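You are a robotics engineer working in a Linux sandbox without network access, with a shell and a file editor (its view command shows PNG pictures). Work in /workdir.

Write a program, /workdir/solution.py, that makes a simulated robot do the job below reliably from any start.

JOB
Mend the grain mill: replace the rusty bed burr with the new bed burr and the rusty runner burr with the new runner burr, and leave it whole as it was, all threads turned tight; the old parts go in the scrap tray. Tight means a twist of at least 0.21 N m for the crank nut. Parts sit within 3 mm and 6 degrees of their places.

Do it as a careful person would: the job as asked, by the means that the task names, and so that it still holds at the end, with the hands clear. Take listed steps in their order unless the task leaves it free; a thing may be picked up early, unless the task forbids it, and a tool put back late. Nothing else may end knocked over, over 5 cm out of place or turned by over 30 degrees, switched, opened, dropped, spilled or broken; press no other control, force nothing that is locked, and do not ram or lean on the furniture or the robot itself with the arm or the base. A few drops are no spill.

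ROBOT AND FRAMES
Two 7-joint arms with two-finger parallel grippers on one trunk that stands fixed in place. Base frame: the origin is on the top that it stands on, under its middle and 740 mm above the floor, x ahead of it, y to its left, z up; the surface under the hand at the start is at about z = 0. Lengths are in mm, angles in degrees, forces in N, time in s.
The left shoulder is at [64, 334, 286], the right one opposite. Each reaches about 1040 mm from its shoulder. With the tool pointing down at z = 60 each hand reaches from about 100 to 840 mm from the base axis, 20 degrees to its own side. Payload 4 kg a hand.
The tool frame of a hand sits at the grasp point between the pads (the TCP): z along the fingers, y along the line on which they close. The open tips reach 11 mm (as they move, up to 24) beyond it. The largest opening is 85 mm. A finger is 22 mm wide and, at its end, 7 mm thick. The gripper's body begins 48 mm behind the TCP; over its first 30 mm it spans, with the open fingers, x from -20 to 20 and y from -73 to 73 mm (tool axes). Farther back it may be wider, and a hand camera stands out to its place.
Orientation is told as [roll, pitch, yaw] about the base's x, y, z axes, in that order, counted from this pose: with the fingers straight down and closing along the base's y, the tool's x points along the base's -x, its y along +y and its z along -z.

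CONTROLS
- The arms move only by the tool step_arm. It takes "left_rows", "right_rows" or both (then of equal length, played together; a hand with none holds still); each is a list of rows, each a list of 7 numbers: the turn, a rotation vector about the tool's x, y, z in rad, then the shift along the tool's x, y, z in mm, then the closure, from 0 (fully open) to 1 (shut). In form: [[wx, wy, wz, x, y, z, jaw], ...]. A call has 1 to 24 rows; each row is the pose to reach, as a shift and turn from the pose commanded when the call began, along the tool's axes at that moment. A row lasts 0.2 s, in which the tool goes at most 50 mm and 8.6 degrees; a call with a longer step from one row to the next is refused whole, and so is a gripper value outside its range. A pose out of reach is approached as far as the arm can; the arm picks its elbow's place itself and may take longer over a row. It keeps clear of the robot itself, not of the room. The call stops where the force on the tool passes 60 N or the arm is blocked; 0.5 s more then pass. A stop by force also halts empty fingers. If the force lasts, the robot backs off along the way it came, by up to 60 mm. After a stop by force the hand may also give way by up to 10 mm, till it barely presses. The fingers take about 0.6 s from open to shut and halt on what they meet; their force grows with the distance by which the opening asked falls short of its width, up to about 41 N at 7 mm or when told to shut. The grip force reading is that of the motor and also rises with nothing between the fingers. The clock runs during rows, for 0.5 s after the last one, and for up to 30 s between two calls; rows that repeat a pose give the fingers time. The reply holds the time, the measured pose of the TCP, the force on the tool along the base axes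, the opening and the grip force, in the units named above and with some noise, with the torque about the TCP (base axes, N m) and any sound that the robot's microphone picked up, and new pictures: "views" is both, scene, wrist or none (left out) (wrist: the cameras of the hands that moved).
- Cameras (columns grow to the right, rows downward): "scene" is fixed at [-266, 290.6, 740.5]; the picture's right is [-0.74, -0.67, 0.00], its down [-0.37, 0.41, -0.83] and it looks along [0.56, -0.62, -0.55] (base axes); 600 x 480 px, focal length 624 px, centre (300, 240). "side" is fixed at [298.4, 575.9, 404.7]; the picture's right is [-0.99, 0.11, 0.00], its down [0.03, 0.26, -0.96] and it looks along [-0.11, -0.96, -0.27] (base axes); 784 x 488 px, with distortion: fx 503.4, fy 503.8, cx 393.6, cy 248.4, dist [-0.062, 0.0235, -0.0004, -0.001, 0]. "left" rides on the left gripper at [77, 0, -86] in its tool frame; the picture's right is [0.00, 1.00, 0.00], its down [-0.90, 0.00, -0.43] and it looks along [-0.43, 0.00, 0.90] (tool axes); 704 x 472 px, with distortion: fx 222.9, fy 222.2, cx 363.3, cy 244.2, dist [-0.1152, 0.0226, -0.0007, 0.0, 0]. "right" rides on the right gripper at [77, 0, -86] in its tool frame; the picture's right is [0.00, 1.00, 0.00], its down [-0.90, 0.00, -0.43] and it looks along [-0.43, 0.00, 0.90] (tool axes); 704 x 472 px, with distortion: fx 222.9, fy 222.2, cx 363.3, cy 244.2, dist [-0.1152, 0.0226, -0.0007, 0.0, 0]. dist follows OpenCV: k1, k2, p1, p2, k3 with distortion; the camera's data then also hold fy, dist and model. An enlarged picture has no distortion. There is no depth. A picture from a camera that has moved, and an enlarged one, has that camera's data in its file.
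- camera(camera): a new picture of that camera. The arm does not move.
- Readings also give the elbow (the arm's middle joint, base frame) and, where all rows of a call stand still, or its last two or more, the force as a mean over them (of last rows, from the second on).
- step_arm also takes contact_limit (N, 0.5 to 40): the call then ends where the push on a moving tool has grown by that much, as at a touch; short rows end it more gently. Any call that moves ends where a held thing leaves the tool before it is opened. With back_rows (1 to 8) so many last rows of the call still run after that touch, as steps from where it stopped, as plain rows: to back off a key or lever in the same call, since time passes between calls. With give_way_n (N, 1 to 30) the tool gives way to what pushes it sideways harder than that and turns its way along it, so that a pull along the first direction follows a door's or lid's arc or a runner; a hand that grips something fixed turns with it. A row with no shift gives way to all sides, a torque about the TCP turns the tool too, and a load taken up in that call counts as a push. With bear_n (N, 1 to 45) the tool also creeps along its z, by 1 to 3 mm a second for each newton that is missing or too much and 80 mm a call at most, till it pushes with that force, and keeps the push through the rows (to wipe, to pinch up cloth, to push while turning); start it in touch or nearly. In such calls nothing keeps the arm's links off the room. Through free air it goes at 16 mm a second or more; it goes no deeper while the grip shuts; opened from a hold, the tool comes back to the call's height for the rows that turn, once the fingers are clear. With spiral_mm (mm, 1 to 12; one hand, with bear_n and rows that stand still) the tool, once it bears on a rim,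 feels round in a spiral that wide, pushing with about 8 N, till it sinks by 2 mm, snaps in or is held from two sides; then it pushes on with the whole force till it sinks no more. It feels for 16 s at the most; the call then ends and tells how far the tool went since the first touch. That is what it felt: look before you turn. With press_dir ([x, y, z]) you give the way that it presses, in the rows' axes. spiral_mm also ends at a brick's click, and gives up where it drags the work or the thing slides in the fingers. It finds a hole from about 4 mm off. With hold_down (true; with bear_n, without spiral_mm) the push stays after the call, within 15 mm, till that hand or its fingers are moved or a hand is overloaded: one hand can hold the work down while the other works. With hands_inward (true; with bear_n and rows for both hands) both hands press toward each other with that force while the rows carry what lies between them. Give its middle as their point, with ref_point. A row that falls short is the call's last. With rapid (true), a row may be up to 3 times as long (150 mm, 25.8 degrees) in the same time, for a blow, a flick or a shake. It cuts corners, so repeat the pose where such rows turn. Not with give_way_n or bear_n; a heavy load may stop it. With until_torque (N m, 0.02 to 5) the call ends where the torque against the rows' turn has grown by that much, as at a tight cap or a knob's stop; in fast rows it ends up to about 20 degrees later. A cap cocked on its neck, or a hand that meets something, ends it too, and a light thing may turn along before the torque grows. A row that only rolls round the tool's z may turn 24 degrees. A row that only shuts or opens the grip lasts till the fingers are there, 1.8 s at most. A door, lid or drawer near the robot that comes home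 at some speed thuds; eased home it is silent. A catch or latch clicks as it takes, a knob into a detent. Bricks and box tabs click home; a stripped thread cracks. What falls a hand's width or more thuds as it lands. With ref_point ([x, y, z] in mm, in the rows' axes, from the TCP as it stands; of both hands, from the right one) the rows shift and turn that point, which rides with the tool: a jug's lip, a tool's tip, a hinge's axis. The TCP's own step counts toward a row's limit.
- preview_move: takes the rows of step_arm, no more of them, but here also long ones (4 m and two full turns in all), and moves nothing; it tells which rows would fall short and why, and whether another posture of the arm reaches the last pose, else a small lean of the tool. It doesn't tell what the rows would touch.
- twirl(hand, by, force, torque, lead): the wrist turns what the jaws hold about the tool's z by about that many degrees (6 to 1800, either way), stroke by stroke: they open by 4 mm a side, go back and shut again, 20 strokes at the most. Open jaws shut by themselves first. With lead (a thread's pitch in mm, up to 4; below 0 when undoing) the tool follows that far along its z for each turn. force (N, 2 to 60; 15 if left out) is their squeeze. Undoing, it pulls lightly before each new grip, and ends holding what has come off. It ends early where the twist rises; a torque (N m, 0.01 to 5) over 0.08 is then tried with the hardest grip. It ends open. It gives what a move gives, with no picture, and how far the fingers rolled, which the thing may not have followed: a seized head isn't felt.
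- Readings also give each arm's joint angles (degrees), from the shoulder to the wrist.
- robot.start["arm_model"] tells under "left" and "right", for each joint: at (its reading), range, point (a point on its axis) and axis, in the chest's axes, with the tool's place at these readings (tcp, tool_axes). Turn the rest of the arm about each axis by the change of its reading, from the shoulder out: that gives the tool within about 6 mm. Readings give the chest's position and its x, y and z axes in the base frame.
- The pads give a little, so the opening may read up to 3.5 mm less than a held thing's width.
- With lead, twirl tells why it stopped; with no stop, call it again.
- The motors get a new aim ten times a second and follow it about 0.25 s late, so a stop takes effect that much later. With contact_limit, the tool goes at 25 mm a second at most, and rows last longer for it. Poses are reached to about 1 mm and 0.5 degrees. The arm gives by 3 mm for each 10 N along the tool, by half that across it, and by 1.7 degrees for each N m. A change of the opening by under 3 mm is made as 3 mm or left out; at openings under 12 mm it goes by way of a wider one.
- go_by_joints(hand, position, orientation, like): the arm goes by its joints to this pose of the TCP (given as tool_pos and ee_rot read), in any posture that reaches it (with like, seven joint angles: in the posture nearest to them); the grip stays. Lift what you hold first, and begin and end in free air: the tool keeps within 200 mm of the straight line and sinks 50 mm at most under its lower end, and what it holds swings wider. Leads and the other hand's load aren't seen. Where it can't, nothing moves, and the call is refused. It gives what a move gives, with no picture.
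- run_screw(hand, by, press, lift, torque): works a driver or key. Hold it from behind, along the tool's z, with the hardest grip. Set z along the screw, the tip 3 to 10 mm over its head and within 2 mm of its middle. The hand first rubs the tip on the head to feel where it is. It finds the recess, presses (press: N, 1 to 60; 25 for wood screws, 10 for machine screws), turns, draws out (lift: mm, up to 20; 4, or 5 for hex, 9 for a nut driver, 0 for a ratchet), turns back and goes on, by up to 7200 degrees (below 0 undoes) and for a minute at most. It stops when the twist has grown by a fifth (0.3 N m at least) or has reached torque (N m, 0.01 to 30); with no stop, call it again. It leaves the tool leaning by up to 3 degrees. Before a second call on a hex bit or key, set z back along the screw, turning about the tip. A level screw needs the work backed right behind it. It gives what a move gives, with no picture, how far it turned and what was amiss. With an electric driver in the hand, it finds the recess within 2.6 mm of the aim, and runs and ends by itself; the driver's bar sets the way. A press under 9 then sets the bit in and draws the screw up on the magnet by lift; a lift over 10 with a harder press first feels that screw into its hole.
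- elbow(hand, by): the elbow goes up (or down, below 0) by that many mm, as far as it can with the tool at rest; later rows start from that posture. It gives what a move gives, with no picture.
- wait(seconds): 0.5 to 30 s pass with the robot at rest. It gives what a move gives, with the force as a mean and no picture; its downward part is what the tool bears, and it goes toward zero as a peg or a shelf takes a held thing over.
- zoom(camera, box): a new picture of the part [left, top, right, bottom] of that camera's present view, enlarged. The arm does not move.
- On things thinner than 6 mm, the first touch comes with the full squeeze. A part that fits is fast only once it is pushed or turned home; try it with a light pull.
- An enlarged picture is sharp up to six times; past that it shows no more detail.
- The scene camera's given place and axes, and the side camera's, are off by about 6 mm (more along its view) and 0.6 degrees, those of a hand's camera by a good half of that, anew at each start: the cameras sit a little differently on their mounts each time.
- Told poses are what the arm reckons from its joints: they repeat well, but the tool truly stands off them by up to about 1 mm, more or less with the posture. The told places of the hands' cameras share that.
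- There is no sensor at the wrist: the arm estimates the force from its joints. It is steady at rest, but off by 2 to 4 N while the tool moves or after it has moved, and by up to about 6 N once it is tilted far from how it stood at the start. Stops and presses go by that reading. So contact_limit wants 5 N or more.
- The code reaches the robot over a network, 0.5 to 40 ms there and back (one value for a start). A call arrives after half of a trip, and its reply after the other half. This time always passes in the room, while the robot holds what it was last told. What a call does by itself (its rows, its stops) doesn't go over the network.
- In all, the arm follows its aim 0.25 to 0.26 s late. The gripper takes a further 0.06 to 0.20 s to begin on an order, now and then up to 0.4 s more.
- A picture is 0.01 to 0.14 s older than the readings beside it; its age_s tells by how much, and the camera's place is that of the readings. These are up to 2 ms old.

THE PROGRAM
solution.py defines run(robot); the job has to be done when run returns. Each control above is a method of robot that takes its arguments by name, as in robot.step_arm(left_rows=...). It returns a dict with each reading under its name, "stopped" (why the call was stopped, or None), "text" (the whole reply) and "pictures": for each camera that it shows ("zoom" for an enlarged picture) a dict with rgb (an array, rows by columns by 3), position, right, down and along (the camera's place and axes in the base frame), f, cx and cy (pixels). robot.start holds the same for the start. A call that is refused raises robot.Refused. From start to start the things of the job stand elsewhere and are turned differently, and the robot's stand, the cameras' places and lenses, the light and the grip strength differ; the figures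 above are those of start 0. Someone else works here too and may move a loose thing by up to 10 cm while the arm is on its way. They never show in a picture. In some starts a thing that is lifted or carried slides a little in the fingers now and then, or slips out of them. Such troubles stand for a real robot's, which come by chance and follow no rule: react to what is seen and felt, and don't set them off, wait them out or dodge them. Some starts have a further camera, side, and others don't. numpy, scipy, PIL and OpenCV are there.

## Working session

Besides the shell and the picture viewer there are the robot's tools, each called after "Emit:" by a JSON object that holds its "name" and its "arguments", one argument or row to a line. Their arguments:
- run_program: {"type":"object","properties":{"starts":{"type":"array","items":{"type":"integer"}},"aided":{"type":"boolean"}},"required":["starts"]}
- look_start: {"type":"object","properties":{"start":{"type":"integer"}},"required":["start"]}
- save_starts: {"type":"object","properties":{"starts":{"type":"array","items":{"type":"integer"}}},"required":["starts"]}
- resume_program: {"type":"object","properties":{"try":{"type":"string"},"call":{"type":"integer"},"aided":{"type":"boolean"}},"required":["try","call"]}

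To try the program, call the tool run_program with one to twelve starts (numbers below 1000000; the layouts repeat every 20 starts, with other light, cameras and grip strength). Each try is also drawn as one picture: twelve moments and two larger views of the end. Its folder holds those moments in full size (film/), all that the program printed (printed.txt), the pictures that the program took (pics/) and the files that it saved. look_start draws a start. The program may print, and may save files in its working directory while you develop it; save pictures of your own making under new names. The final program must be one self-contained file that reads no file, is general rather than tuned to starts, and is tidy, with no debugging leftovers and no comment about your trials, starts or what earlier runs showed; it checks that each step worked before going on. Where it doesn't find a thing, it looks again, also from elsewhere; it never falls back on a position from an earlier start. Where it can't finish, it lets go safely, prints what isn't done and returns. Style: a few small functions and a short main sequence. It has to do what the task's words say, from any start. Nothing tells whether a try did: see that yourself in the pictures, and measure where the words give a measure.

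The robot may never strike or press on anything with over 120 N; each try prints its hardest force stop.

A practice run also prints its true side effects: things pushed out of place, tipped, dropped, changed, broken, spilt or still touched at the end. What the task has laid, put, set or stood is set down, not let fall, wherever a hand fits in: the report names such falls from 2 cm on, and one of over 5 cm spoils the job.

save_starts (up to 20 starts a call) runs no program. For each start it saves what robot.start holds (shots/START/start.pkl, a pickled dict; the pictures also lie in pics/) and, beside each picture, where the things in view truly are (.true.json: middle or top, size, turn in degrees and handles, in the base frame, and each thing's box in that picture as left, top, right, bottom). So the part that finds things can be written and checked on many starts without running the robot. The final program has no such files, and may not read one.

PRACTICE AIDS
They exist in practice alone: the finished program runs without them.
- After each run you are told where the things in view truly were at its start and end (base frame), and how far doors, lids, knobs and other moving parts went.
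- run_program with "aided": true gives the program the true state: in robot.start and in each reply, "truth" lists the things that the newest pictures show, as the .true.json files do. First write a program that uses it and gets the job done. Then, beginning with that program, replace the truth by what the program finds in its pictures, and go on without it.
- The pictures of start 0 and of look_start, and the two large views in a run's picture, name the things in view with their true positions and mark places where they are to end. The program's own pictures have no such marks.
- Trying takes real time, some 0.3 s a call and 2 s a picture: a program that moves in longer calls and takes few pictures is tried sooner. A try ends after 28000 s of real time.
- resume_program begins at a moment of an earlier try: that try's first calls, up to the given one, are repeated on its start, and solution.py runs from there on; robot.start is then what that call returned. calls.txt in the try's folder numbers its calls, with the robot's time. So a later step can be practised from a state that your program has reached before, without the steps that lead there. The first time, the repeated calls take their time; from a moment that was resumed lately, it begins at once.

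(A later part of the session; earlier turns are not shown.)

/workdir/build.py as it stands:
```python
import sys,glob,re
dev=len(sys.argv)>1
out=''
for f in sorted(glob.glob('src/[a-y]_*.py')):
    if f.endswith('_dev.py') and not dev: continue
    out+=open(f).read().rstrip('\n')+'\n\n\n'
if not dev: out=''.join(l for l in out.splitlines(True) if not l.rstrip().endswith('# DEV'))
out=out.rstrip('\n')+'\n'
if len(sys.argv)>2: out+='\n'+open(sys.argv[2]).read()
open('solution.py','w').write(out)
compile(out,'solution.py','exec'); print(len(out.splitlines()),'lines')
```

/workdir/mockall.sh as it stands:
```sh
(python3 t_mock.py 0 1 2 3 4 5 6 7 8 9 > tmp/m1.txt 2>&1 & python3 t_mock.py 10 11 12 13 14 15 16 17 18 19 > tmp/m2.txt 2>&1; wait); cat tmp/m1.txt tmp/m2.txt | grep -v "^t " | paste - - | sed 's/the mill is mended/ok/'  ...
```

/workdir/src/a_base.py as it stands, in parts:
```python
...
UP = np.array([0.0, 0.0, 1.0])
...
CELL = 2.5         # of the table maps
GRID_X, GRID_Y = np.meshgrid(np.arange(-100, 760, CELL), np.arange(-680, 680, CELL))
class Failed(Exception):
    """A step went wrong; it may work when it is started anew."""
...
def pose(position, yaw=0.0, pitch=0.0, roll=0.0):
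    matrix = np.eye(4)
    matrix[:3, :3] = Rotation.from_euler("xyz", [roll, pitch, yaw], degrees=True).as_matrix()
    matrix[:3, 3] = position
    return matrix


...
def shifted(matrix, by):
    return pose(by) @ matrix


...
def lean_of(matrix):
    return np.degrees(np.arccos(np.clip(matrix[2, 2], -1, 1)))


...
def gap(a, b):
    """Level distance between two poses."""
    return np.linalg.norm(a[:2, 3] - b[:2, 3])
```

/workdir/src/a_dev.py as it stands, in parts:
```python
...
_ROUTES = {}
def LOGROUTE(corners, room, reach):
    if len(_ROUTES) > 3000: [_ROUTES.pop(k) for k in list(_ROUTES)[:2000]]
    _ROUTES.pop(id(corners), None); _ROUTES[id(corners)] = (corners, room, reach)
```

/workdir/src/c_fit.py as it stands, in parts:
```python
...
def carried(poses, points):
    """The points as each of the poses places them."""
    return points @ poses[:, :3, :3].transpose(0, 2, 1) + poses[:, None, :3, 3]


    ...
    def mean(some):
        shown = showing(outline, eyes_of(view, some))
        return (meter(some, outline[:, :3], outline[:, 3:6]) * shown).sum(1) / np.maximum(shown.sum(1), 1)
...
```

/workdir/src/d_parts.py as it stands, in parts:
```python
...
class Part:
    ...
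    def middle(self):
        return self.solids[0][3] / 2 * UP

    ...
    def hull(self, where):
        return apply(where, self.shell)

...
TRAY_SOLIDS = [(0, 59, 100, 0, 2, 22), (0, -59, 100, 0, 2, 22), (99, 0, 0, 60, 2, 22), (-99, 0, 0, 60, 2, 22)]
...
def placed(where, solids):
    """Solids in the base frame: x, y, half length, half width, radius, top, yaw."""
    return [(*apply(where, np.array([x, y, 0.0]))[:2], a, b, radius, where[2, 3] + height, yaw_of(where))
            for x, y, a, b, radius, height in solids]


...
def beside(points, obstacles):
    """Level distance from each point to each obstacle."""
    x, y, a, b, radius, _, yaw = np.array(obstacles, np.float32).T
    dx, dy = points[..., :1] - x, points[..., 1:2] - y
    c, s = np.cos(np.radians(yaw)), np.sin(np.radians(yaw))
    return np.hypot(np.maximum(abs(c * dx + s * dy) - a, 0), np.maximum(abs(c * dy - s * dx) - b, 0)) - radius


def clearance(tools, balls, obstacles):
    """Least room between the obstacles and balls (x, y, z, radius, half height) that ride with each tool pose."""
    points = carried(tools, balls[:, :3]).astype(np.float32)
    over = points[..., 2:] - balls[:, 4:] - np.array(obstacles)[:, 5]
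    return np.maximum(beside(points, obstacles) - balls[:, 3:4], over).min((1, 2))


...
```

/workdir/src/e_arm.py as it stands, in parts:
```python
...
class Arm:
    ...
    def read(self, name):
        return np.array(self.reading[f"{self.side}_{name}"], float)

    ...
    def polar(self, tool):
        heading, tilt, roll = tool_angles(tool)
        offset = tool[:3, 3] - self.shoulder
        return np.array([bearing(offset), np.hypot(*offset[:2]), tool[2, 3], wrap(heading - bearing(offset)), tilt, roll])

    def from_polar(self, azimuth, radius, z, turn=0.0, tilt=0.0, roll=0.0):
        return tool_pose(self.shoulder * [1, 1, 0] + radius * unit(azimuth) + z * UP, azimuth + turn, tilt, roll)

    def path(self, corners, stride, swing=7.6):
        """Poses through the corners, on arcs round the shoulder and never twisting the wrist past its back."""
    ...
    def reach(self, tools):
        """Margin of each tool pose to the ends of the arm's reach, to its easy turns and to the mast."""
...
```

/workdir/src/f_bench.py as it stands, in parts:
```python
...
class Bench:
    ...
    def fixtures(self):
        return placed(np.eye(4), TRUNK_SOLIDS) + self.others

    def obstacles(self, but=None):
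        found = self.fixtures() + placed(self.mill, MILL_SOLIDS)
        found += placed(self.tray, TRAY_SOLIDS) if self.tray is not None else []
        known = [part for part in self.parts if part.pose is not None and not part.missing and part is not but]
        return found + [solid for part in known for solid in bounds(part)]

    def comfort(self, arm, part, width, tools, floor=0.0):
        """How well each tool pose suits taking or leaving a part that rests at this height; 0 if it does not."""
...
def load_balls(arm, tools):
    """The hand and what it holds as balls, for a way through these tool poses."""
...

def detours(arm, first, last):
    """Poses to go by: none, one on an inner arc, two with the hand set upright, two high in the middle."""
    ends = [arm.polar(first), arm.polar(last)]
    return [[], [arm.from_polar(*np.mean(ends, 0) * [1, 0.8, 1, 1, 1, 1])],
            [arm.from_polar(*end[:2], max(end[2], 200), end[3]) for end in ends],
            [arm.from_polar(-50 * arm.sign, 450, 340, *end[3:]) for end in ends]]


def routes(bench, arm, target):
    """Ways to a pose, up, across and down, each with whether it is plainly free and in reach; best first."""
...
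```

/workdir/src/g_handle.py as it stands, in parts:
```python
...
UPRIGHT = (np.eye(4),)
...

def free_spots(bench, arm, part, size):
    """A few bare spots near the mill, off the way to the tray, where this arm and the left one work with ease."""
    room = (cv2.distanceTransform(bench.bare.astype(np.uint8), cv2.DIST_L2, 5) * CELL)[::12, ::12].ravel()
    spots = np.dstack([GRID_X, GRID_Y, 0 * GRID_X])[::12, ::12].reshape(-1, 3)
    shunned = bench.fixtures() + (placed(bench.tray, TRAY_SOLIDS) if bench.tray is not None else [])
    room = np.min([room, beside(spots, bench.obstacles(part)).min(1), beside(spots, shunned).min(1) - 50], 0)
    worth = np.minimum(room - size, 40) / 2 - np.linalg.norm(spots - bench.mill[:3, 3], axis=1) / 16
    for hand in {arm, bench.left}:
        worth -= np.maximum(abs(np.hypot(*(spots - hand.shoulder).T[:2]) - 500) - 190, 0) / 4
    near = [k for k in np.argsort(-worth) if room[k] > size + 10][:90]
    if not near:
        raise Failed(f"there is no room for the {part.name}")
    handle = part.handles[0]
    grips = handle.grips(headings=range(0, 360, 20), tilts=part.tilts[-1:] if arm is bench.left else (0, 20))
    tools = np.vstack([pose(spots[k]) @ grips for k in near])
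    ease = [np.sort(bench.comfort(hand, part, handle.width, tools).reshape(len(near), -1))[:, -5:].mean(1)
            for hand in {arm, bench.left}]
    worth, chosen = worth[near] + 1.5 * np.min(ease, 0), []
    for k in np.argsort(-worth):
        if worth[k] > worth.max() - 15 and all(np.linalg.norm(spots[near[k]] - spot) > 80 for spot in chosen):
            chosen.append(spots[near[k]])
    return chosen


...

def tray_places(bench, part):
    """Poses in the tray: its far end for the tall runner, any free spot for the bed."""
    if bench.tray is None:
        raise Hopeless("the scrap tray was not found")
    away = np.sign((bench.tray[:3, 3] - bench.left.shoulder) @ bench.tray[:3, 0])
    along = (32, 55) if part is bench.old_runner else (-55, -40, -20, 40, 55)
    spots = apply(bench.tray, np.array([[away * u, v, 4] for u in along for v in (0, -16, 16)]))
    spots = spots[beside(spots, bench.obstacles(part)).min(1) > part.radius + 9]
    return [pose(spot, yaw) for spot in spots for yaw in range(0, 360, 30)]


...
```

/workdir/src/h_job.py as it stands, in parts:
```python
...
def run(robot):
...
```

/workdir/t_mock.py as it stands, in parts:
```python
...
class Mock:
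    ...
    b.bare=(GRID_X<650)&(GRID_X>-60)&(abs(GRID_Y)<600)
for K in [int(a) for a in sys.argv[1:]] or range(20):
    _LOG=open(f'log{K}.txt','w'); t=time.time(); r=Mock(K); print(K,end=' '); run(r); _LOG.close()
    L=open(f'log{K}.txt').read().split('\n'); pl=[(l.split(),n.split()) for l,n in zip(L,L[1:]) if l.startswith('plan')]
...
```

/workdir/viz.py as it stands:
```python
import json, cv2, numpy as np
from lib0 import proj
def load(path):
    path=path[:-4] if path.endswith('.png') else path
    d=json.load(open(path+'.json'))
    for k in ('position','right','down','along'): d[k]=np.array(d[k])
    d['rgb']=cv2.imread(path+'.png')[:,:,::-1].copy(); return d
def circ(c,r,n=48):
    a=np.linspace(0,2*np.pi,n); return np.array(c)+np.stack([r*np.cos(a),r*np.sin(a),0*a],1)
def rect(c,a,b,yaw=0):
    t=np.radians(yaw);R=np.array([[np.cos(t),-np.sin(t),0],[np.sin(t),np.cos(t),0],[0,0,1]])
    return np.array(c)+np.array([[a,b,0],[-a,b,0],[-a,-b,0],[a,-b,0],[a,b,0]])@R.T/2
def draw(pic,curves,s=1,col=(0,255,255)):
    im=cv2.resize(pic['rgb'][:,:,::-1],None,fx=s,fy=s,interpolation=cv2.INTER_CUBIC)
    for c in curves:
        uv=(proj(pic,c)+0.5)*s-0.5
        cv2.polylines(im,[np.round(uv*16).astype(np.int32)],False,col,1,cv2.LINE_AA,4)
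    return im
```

View /workdir/tmp/plot.png

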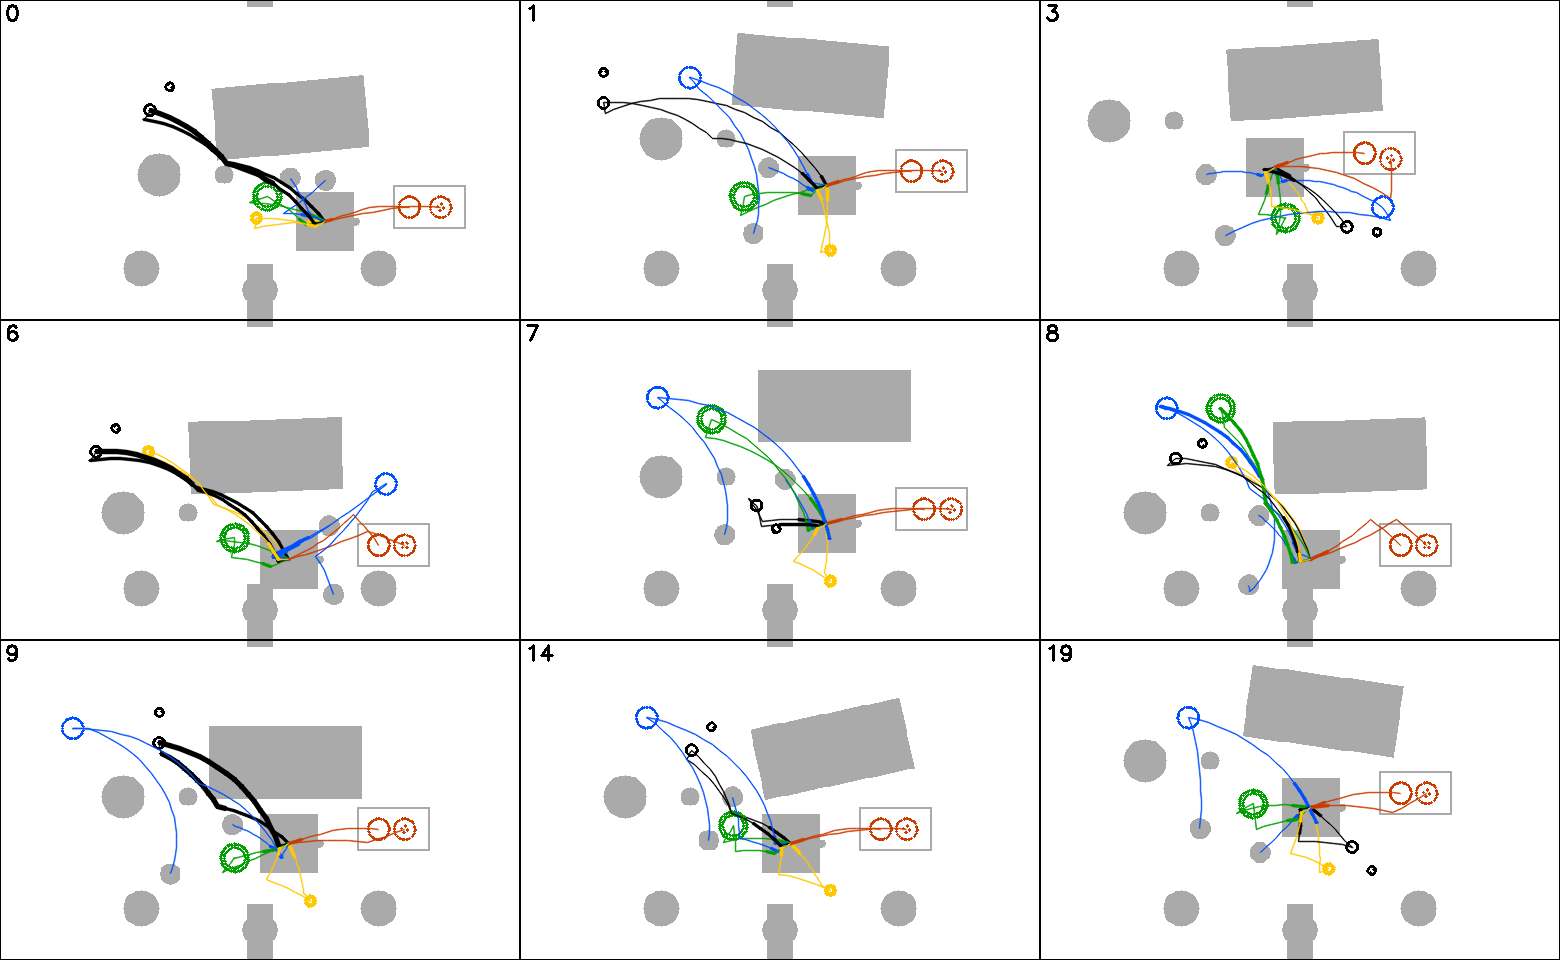

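```bash
cd /workdir; python3 - <<'E'
s=open('src/g_handle.py').read()
a=s.index('def free_spots('); b=s.index('def tray_places(')
s=s[:a]+'''def free_room(bench, part, points):
    """Level distance from a 2-D array of points to all that is not known to be bare table."""
    bare = cv2.distanceTransform(bench.bare.astype(np.uint8), cv2.DIST_L2, 5) * CELL
    cells = ((points[..., :2] - [GRID_X.min(), GRID_Y.min()]) / CELL).astype(np.float32)
    return np.minimum(cv2.remap(bare, cells, None, cv2.INTER_NEAREST), beside(points, bench.obstacles(part)).min(2))


def free_spots(bench, arm, part, size):
    """A few bare spots near the mill, off the way to the tray, where this arm and the left one work with ease."""
    spots = np.dstack([GRID_X, GRID_Y, 0 * GRID_X])[::10, ::10].reshape(-1, 3)
    shunned = bench.fixtures() + (placed(bench.tray, TRAY_SOLIDS) if bench.tray is not None else [])
    room = np.minimum(free_room(bench, part, spots[None])[0], beside(spots, shunned).min(1) - 35)
    worth = np.minimum(room - size, 40) / 2 - np.linalg.norm(spots - bench.mill[:3, 3], axis=1) / 12
    for hand in {arm, bench.left}:
        worth -= np.maximum(abs(np.hypot(*(spots - hand.shoulder).T[:2]) - 500) - 210, 0) / 4
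    near = [k for k in np.argsort(-worth) if room[k] > size + 14][:120]
    if not near:
        raise Failed(f"there is no room for the {part.name}")
    handle = part.handles[0]
    grips = handle.grips(headings=range(0, 360, 20), tilts=part.tilts[-1:] if arm is bench.left else (0, 20))
    tools = np.vstack([pose(spots[k]) @ grips for k in near])
    ease = [np.sort(bench.comfort(hand, part, handle.width, tools).reshape(len(near), -1))[:, -5:].mean(1)
            for hand in {arm, bench.left}]
    worth, chosen = worth[near] + 1.5 * np.min(ease, 0), []
    for k in np.argsort(-worth):
        if worth[k] > worth.max() - 15 and all(np.linalg.norm(spots[near[k]] - spot) > 80 for spot in chosen):
            chosen.append(spots[near[k]])
    return chosen


def free_places(bench, arm, part, attitudes=UPRIGHT, count=1):
    """Poses for a part on the table, from which the left hand can take it again and stand it up."""
    tipped, goals = lean_of(attitudes[0]) > 45, []
    for spot in free_spots(bench, arm, part, 56 if tipped else 40 if part is bench.crank else part.radius)[:count]:
        for attitude, yaw in product(attitudes, range(0, 360, 20)):
            turned = pose([0, 0, 0], yaw) @ attitude
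            low, high = part.hull(turned).min(0), part.hull(turned).max(0)
            goals.append(shifted(turned, spot - [*(low + high)[:2] / 2, low[2]]))
    again = [(handle.width, handle.grips(tilts=(-45, 45, 54) if tipped else part.tilts[-1:]))
             for handle in (part.handles if tipped else part.handles[:1])]
    ease = np.array([max(bench.comfort(bench.left, part, width, goal @ grips).max() for width, grips in again) for goal in goals])
    ease -= 99 * (free_room(bench, part, carried(np.array(goals), part.shell)).min(1) < 10)
    return [goal for goal, score in zip(goals, ease) if score >= ease.max() - 10]


'''+s[b:]
open('src/g_handle.py','w').write(s)
E
python3 build.py dev; python3 t_plot.py 0 1 2 3 4 5 6 7 8 9 13 14 17 18 19 >/dev/null; for k in 0 1 2 3 4 5 6 7 8 9 13 14 17 18 19; do echo -n "$k "; grep -A1 "^plan" tmp/mock/log$k.txt | grep "^try" | cut -c5-6 | tr '\n' ' '; grep travel tmp/mock/log$k.txt | grep -v "room 20 reach 3" | tr '\n' ' '; echo; done
```

```text
1596 lines
0 34 34 32 21 20 34 34 34 43 
1 35 34 32 21 47 20 34 34 35 43 
2 31 33 32 21 43 21 33 33 32 43 
3 34 34 32 20 48 21 31 34 34 43 
4 36 34 31 20 20 35 34 36 43 
5 36 34 32 21 40 22 31 34 36 43 
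6 36 33 31 20 23 23 34 33 36 42 travel room 15 reach 3 via [340, 340] travel room 15 reach 3 via [243] travel room 10 reach 3 via [114, 340, 340] travel room 10 reach 3 via [143, 148, 153] 
7 36 34 32 21 44 21 35 34 36 43 
8 36 34 31 20 36 20 34 34 36 43 
9 36 34 30 20 48 21 34 34 36 43 
13 34 34 31 20 33 23 35 34 34 43 
14 36 34 31 20 29 21 35 34 36 43 
17 36 34 32 21 51 21 25 34 36 43 
18 35 34 32 21 50 21 35 34 36 43 
19 36 34 31 20 34 23 30 34 36 43 
```

View /workdir/tmp/plot.png

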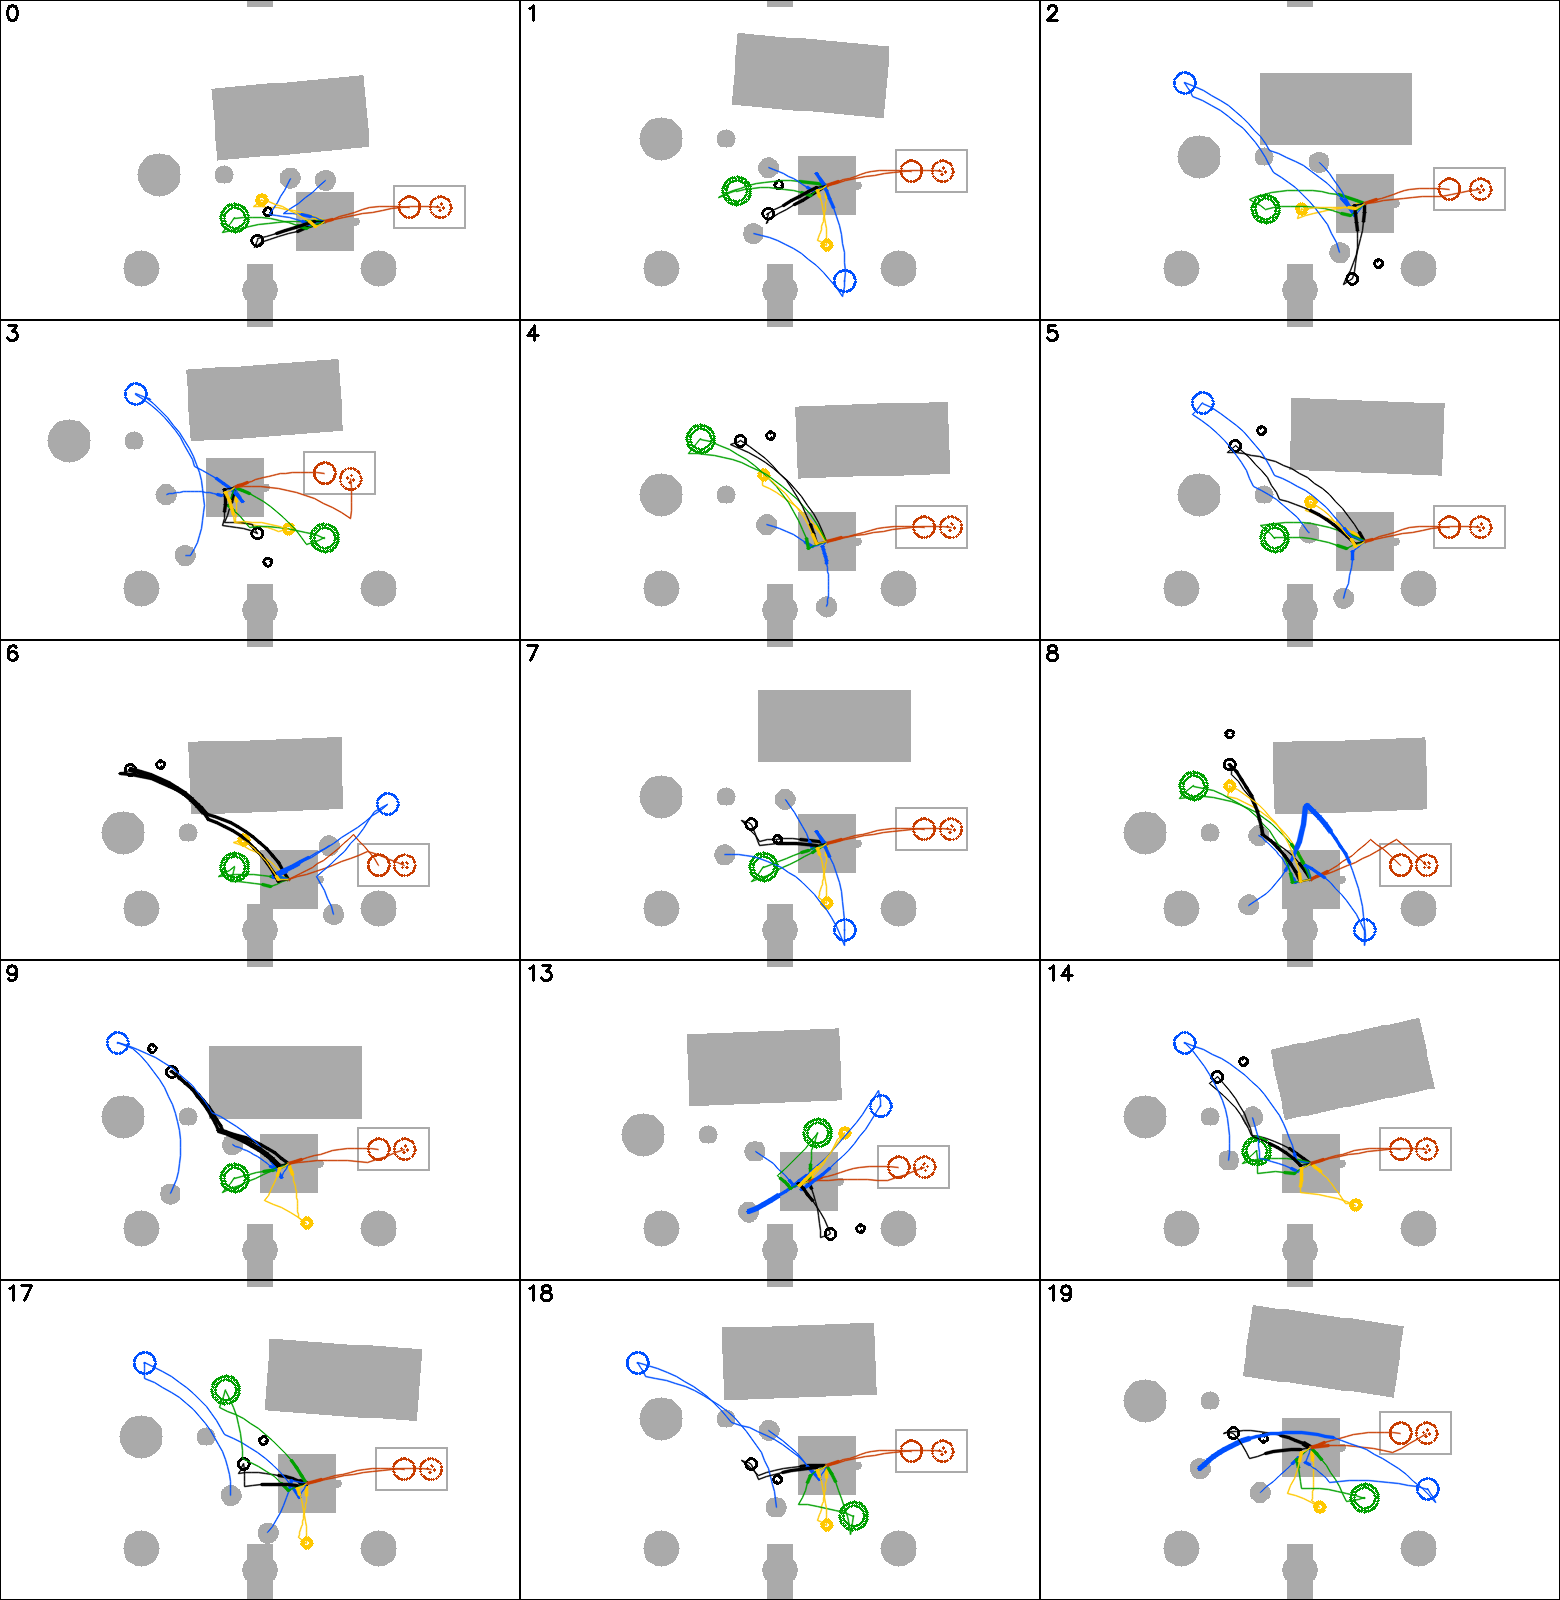

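```bash
cd /workdir; python3 - <<'E'
s=open('src/g_handle.py').read()
s=s.replace('''    room = np.minimum(free_room(bench, part, spots[None])[0], beside(spots, shunned).min(1) - 35)
''','''    room = np.min([free_room(bench, part, spots[None])[0], beside(spots, shunned).min(1) - 35, spots[:, 0] - 40], 0)
''')
open('src/g_handle.py','w').write(s)
E
python3 build.py dev; cat > t_tmp.py <<'E'
import sys
src=open('t_mock.py').read(); src=src[:src.index('for K in [int')]
exec(src)
_tr=travel
def travel(bench,arm,target):
    c=routes(bench,arm,target)[0][1]
    if _ROUTES[id(c)][1]<14:
        poses=np.array(arm.path([arm.tool,*c,target],20.)); B=load_balls(arm,[arm.tool,*c,target]); O=bench.obstacles(arm.part)
        print(K,np.round(arm.polar(arm.tool)),np.round(arm.polar(target)),_ROUTES[id(c)][1:])
        for o in O:
            r=clearance(poses,B,[o])
            if r.min()<15: k=r.argmin(); print('   ',np.round(o),round(r.min()),k,len(r),np.round(arm.polar(poses[k])),B[np.argmin([clearance(poses[k:k+1],b[None],[o]) for b in B])])
    _tr(bench,arm,target)
for K in [int(a) for a in sys.argv[1:]]:
    _LOG=open(f'log{K}.txt','w'); r=Mock(K); run(r)
E
python3 t_tmp.py 6 8; sh mockall.sh
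```

```text
1596 lines
6 [-79. 668.  94. -61.  27.   0.] [-92. 531. 103.  17.  18.   0.] (np.float64(10.466506958007812), np.float64(3.0))
    [  60. -330.    0.    0.   50.  999.    0.] 10 60 61 [-92. 531. 103.  17.  18.   0.] [  77.    0. -100.   28.   28.]
6 [-92. 531.  53.  17.  18.   0.] [-68. 697. 133.   8.  18.  -0.] (np.float64(10.466506958007812), np.float64(3.0))
    [  60. -330.    0.    0.   50.  999.    0.] 10 0 27 [-92. 531.  71.  17.  18.   0.] [  77.    0. -100.   28.   28.]
    [140. -80.   0.   0.   4. 189.   0.] 12 10 27 [-81. 497. 148.  13.  18.   0.] [   0.    0. -100.   42.   42.]
the mill is mended
t 447.27201343114154
8 [-78. 618.  94. -52.  27.  -0.] [-90. 189. 103. -86. -45.   0.] (np.float64(-14.96761703491211), np.float64(3.0))
    [  60. -330.    0.    0.   50.  999.    0.] -15 7 43 [-79. 581. 204. -55.   0.   0.] [  77.    0. -100.   28.   28.]
    [-80.   0.  65.   0.  22. 300.   0.] 0 20 43 [-86. 338. 228. -74.   0.   0.] [  77.    0. -100.   28.   28.]
    [-100.    0.   65.    0.   22.  999.    0.] -12 22 43 [-87. 301. 232. -77.   0.   0.] [  77.    0. -100.   28.   28.]
the mill is mended
t 460.0503634037234
0 ok	    calls 208 reach 99 7s cl:34 hl:34 rr:32 rb:21 nb:20 nr:34 hl:34 cl:34 cn:43 travel 20.0
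1 ok	    calls 221 reach 99 9s cl:35 hl:34 rr:32 rb:21 nb:49 nb:21 nr:34 hl:34 cl:35 cn:43 travel 20.0
2 ok	    calls 223 reach 99 12s cl:34 hl:34 rr:32 rb:21 nb:43 nb:21 nr:33 hl:34 cl:34 cn:43 travel 20.0
3 ok	    calls 222 reach 99 11s cl:34 hl:34 rr:32 rb:20 nb:48 nb:21 nr:31 hl:34 cl:34 cn:43 travel 20.0
4 ok	    calls 211 reach 99 9s cl:36 hl:34 rr:31 rb:20 nb:20 nr:35 hl:34 cl:36 cn:43 travel 20.0
5 ok	    calls 222 reach 99 10s cl:36 hl:34 rr:32 rb:21 nb:40 nb:22 nr:31 hl:34 cl:36 cn:43 travel 20.0
6 ok	    calls 224 reach 99 28s cl:36 hl:33 rr:31 rb:20 nb:23 nb:23 nr:34 hl:33 cl:36 cn:42 travel 10.0
7 ok	    calls 220 reach 99 11s cl:36 hl:34 rr:32 rb:21 nb:45 nb:21 nr:35 hl:34 cl:36 cn:43 travel 20.0
8 ok	    calls 225 reach 99 31s cl:36 hl:34 rr:31 rb:20 nb:42 nb:21 nr:34 hl:34 cl:36 cn:43 travel -15.0
9 ok	    calls 224 reach 99 15s cl:36 hl:34 rr:30 rb:20 nb:48 nb:21 nr:34 hl:34 cl:36 cn:43 travel 20.0
10 ok	    calls 219 reach 99 11s cl:36 hl:34 rr:32 rb:21 nb:33 nb:22 nr:33 hl:34 cl:36 cn:42 travel 20.0
11 ok	    calls 224 reach 99 11s cl:34 hl:34 rr:32 rb:20 nb:26 nb:23 nr:34 hl:34 cl:34 cn:43 travel 20.0
12 ok	    calls 221 reach 99 12s cl:35 hl:34 rr:32 rb:21 nb:50 nb:21 nr:35 hl:34 cl:35 cn:43 travel 20.0
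13 ok	    calls 223 reach 99 15s cl:36 hl:34 rr:31 rb:20 nb:33 nb:23 nr:35 hl:34 cl:36 cn:43 travel 20.0
14 ok	    calls 221 reach 99 14s cl:36 hl:34 rr:31 rb:20 nb:29 nb:21 nr:35 hl:34 cl:36 cn:43 travel 20.0
15 ok	    calls 221 reach 99 13s cl:36 hl:34 rr:32 rb:21 nb:50 nb:21 nr:34 hl:34 cl:36 cn:43 travel 20.0
16 ok	    calls 220 reach 99 11s cl:34 hl:33 rr:32 rb:20 nb:41 nb:23 nr:34 hl:33 cl:34 cn:43 travel 20.0
17 ok	    calls 221 reach 99 9s cl:36 hl:34 rr:32 rb:21 nb:29 nb:22 nr:25 hl:34 cl:36 cn:43 travel 20.0
18 ok	    calls 221 reach 99 9s cl:35 hl:34 rr:32 rb:21 nb:50 nb:21 nr:35 hl:34 cl:36 cn:43 travel 20.0
19 ok	    calls 224 reach 99 12s cl:36 hl:34 rr:31 rb:20 nb:34 nb:23 nr:30 hl:34 cl:36 cn:43 travel 20.0
```

```bash
cd /workdir; python3 - <<'E'
s=open('src/f_bench.py').read()
s=s.replace('''    """Poses to go by: none, one on an inner arc, two with the hand set upright, two high in the middle."""
    ends = [arm.polar(first), arm.polar(last)]
    return [[], [arm.from_polar(*np.mean(ends, 0) * [1, 0.8, 1, 1, 1, 1])],
            [arm.from_polar(*end[:2], max(end[2], 200), end[3]) for end in ends],
            [arm.from_polar(-50 * arm.sign, 450, 340, *end[3:]) for end in ends]]
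''','''    """Poses to go by: none, one on an inner arc, two with the hand set upright, one high over the middle."""
    ends = [arm.polar(first), arm.polar(last)]
    halfway = np.mean(ends, 0)
    return [[], [arm.from_polar(*halfway * [1, 0.8, 1, 1, 1, 1])],
            [arm.from_polar(*end[:2], max(end[2], 200), end[3]) for end in ends],
            [arm.from_polar(-55 * arm.sign, 400, 300, halfway[3])]]
''')
open('src/f_bench.py','w').write(s)
E
python3 build.py dev; python3 t_tmp.py 6 8; grep travel tmp/mock/log[68].txt | grep -v "room 20 reach 3"
```

```text
1597 lines
6 [-79. 668.  94. -61.  27.   0.] [-92. 531. 103.  17.  18.   0.] (np.float64(10.466506958007812), np.float64(3.0))
    [  60. -330.    0.    0.   50.  999.    0.] 10 44 45 [-92. 531. 103.  17.  18.   0.] [  77.    0. -100.   28.   28.]
6 [-92. 531.  53.  17.  18.   0.] [-68. 697. 133.   8.  18.   0.] (np.float64(10.466506958007812), np.float64(3.0))
    [  60. -330.    0.    0.   50.  999.    0.] 10 0 27 [-92. 531.  71.  17.  18.   0.] [  77.    0. -100.   28.   28.]
    [140. -80.   0.   0.   4. 189.   0.] 12 10 27 [-81. 497. 148.  13.  18.   0.] [   0.    0. -100.   42.   42.]
the mill is mended
t 441.77201343114183
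8 [-78. 618.  94. -52.  27.  -0.] [-90. 189. 103. -86. -45.   0.] (np.float64(-14.96761703491211), np.float64(3.0))
    [  60. -330.    0.    0.   50.  999.    0.] -15 7 43 [-79. 581. 204. -55.   0.   0.] [  77.    0. -100.   28.   28.]
    [-80.   0.  65.   0.  22. 300.   0.] 0 20 43 [-86. 338. 228. -74.   0.   0.] [  77.    0. -100.   28.   28.]
    [-100.    0.   65.    0.   22.  999.    0.] -12 22 43 [-87. 301. 232. -77.   0.   0.] [  77.    0. -100.   28.   28.]
the mill is mended
t 460.0503634037234
tmp/mock/log6.txt:travel room 15 reach 3 via [300]
tmp/mock/log6.txt:travel room 15 reach 3 via [243]
tmp/mock/log6.txt:travel room 10 reach 3 via [114, 300]
tmp/mock/log6.txt:travel room 10 reach 3 via [143, 148, 153]
tmp/mock/log8.txt:travel room -15 reach 3 via [200, 243, 243]
```

```bash
cd /workdir; cat > t_tmp2.py <<'E'
import sys
src=open('t_mock.py').read(); src=src[:src.index('for K in [int')]
exec(src)
_tr=travel
def travel(bench,arm,target):
    c=routes(bench,arm,target)[0][1]
    if _ROUTES[id(c)][1]<0:
        O=bench.obstacles(arm.part)+[(0,0,999,999,0,70,0)]
        for kind in range(4):
          for up,down in ((0,0),(50,50),(90,140),(140,270)):
            first,last=shifted(arm.tool,up*UP),shifted(target,down*UP); via=detours(arm,first,last)[kind]
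            poses=np.array(arm.path([first,first,*via,last],20.)); B=load_balls(arm,[first,*via,last]); r=np.array([clearance(poses,B,[o]) for o in O]); o,k=np.unravel_index(r.argmin(),r.shape); re=arm.reach(poses)
            print(kind,up,down,round(r.min()),np.round(O[o])[:2],np.round(arm.polar(poses[k])),'reach',round(re.min()),np.round(arm.polar(poses[re.argmin()])))
        sys.exit()
    _tr(bench,arm,target)
for K in [int(a) for a in sys.argv[1:]]:
    _LOG=open(f'log{K}.txt','w'); r=Mock(K); run(r)
E
python3 t_tmp2.py 8
```

```text
0 0 0 -65 [-100.    0.] [-87. 301. 101. -77. -26.   0.] reach -47 [-87. 282. 101. -79. -29.   0.]
0 50 50 -65 [-100.    0.] [-87. 301. 151. -77. -26.   0.] reach -47 [-87. 282. 151. -79. -29.   0.]
0 90 140 -65 [-100.    0.] [-87. 301. 228. -77. -26.   0.] reach -47 [-87. 282. 230. -79. -29.   0.]
0 140 270 -70 [-100.    0.] [-87. 296. 338. -77. -27.  -0.] reach -50 [-88. 278. 344. -79. -30.  -0.]
1 0 0 -52 [-100.    0.] [-86. 284. 100. -74. -19.   0.] reach -36 [-87. 265. 100. -76. -24.   0.]
1 50 50 -52 [-100.    0.] [-86. 284. 150. -74. -19.   0.] reach -36 [-87. 265. 150. -76. -24.   0.]
1 90 140 -51 [-100.    0.] [-86. 272. 224. -75. -22.   0.] reach -28 [-86. 272. 224. -75. -22.   0.]
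1 140 270 -51 [-100.    0.] [-86. 272. 329. -75. -22.   0.] reach -28 [-86. 272. 329. -75. -22.   0.]
2 0 0 -28 [-80.   0.] [-87. 301. 200. -77.   0.   0.] reach 9 [-90. 189. 151. -86. -22.  -0.]
2 50 50 -28 [-80.   0.] [-87. 301. 200. -77.   0.   0.] reach 15 [-90. 189. 184. -86. -15.   0.]
2 90 140 -15 [  60. -330.] [-79. 581. 204. -55.   0.   0.] reach 20 [-90. 189. 243. -86.   0.   0.]
2 140 270 -15 [  60. -330.] [-79. 582. 245. -54.   0.   0.] reach 20 [-90. 189. 373. -86.   0.   0.]
3 0 0 -53 [-100.    0.] [-77. 267. 176. -80. -28.   0.] reach -31 [-79. 255. 165. -81. -31.  -0.]
3 50 50 -52 [-100.    0.] [-78. 259. 202. -80. -30.  -0.] reach -26 [-78. 259. 202. -80. -30.  -0.]
3 90 140 -55 [-100.    0.] [-78. 263. 263. -80. -29.   0.] reach -37 [-80. 251. 260. -81. -32.   0.]
3 140 270 -55 [-100.    0.] [-78. 263. 347. -80. -29.   0.] reach -37 [-80. 251. 352. -81. -32.   0.]
```

```bash
cd /workdir; python3 - <<'E'
s=open('src/f_bench.py').read()
a=s.index('def detours('); b=s.index('def travel(')
s=s[:a]+'''def detours(arm, target):
    """Lists of poses to go by, with their costs: up, across and down, with the hand leaning or set upright."""
    ends = []
    for end in (arm.polar(arm.tool), arm.polar(target)):
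        raised = [(lift, end + [0, 0, lift, 0, 0, 0]) for lift in (0, 20, 50, 90, 140, 200, 270)]
        upright = [(lift + 60, [top, top * [1, 1, 1, 1, 0, 0]]) for lift, top in raised[2::2] if np.hypot(*end[4:]) > 5]
        ends.append([(lift, [top]) for lift, top in raised] + upright)
    for (up, first), (down, last) in product(*ends):
        halfway = (first[-1] + last[-1]) / 2
        for cost, via in ((0, []), (30, [halfway * [1, 0.8, 1, 1, 1, 1]]), (250, [(-55 * arm.sign, 400, 300, halfway[3])])):
            yield up + cost + down, first * (up > 0) + via + last[::-1] * (down > 0)


def routes(bench, arm, target):
    """Ways to a pose, each with whether it is plainly free and in reach; best first."""
    start, obstacles, found = arm.tool, bench.obstacles(arm.part), []
    if gap(start, target) > 80 or start[:3, 2] @ target[:3, 2] < 0.9:
        obstacles.append((0, 0, 999, 999, 0, 70, 0))    # keep above low things that were not noticed
    for cost, detour in sorted(detours(arm, target), key=lambda way: way[0]):
        corners = [arm.from_polar(*corner) for corner in detour]
        aloft = [start] * (not corners or gap(start, corners[0]) > 1) + corners
        aloft += [target] * (not corners or gap(target, corners[-1]) > 1)
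        poses = np.array(arm.path([aloft[0], *aloft], 20.0))
        room = min(clearance(poses, load_balls(arm, aloft), obstacles).min(), 20)
        reach = np.clip(arm.reach(poses).min(), -24, 3)
        plain = room > 14 and reach == 3
        found.append((room + reach / 2 - cost / 100, plain, corners))
        LOGROUTE(corners, room, reach)  # DEV
        if plain and room == 20:
            break
    return [route[1:] for route in sorted(found, key=lambda route: -route[0])]


'''+s[b:]
open('src/f_bench.py','w').write(s)
E
echo
```

```text
(no output)
```

```bash
cd /workdir; python3 - <<'E'
s=open('src/f_bench.py').read()
s=s.replace("yield up + cost + down, first * (up > 0) + via + last[::-1] * (down > 0)","yield up + cost + down, first + via + last[::-1]")
s=s.replace('''        corners = [arm.from_polar(*corner) for corner in detour]
        aloft = [start] * (not corners or gap(start, corners[0]) > 1) + corners
        aloft += [target] * (not corners or gap(target, corners[-1]) > 1)
        poses = np.array(arm.path([aloft[0], *aloft], 20.0))
        room = min(clearance(poses, load_balls(arm, aloft), obstacles).min(), 20)
        reach = np.clip(arm.reach(poses).min(), -24, 3)
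        plain = room > 14 and reach == 3
''','''        corners = [arm.from_polar(*corner) for corner in detour]
        poses = np.array(arm.path([corners[0], *corners], 20.0))
        room = min(clearance(poses, load_balls(arm, corners), obstacles).min(), 20)
        reach = np.clip(arm.reach(poses).min(), -24, 3)
        plain = room > 14 and reach == 3
        corners = [corner for corner in corners if min(abs(corner - end).max() for end in (start, target)) > 0.01]
''')
open('src/f_bench.py','w').write(s)
E
python3 build.py dev; sh mockall.sh;  grep travel tmp/mock/log*.txt | grep -v "room 20 reach 3"
```

```text
1598 lines
0 ok	    calls 208 reach 99 5s cl:34 hl:34 rr:32 rb:21 nb:20 nr:34 hl:34 cl:34 cn:43 travel 20.0
1 ok	    calls 221 reach 99 7s cl:35 hl:34 rr:32 rb:21 nb:49 nb:21 nr:34 hl:34 cl:35 cn:43 travel 20.0
2 ok	    calls 223 reach 99 10s cl:34 hl:34 rr:32 rb:21 nb:43 nb:21 nr:33 hl:34 cl:34 cn:43 travel 20.0
3 ok	    calls 222 reach 99 8s cl:34 hl:34 rr:32 rb:20 nb:48 nb:21 nr:31 hl:34 cl:34 cn:43 travel 20.0
4 ok	    calls 210 reach 99 7s cl:36 hl:34 rr:31 rb:20 nb:20 nr:35 hl:34 cl:36 cn:43 travel 20.0
5 ok	    calls 222 reach 99 8s cl:36 hl:34 rr:32 rb:21 nb:40 nb:22 nr:31 hl:34 cl:36 cn:43 travel 20.0
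6 ok	    calls 223 reach 99 21s cl:36 hl:33 rr:31 rb:20 nb:23 nb:23 nr:34 hl:33 cl:36 cn:42 travel 10.0
7 ok	    calls 220 reach 99 8s cl:36 hl:34 rr:32 rb:21 nb:45 nb:21 nr:35 hl:34 cl:36 cn:43 travel 20.0
8 ok	    calls 225 reach 99 25s cl:36 hl:34 rr:31 rb:20 nb:42 nb:21 nr:34 hl:34 cl:36 cn:43 travel 20.0
9 ok	    calls 224 reach 99 15s cl:36 hl:34 rr:30 rb:20 nb:48 nb:21 nr:34 hl:34 cl:36 cn:43 travel 20.0
10 ok	    calls 219 reach 99 7s cl:36 hl:34 rr:32 rb:21 nb:33 nb:22 nr:33 hl:34 cl:36 cn:42 travel 20.0
11 ok	    calls 224 reach 99 8s cl:34 hl:34 rr:32 rb:20 nb:26 nb:23 nr:34 hl:34 cl:34 cn:43 travel 20.0
12 ok	    calls 221 reach 99 8s cl:35 hl:34 rr:32 rb:21 nb:50 nb:21 nr:35 hl:34 cl:35 cn:43 travel 20.0
13 ok	    calls 223 reach 99 10s cl:36 hl:34 rr:31 rb:20 nb:33 nb:23 nr:35 hl:34 cl:36 cn:43 travel 20.0
14 ok	    calls 221 reach 99 9s cl:36 hl:34 rr:31 rb:20 nb:29 nb:21 nr:35 hl:34 cl:36 cn:43 travel 20.0
15 ok	    calls 221 reach 99 9s cl:36 hl:34 rr:32 rb:21 nb:50 nb:21 nr:34 hl:34 cl:36 cn:43 travel 20.0
16 ok	    calls 220 reach 99 7s cl:34 hl:33 rr:32 rb:20 nb:41 nb:23 nr:34 hl:33 cl:34 cn:43 travel 20.0
17 ok	    calls 221 reach 99 7s cl:36 hl:34 rr:32 rb:21 nb:29 nb:22 nr:25 hl:34 cl:36 cn:43 travel 20.0
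18 ok	    calls 221 reach 99 8s cl:35 hl:34 rr:32 rb:21 nb:50 nb:21 nr:35 hl:34 cl:36 cn:43 travel 20.0
19 ok	    calls 224 reach 99 10s cl:36 hl:34 rr:31 rb:20 nb:34 nb:23 nr:30 hl:34 cl:36 cn:43 travel 20.0
tmp/mock/log6.txt:travel room 15 reach 3 via [300]
tmp/mock/log6.txt:travel room 15 reach 3 via [243]
tmp/mock/log6.txt:travel room 10 reach 3 via [114, 300]
tmp/mock/log6.txt:travel room 10 reach 3 via [143, 148, 153]
```

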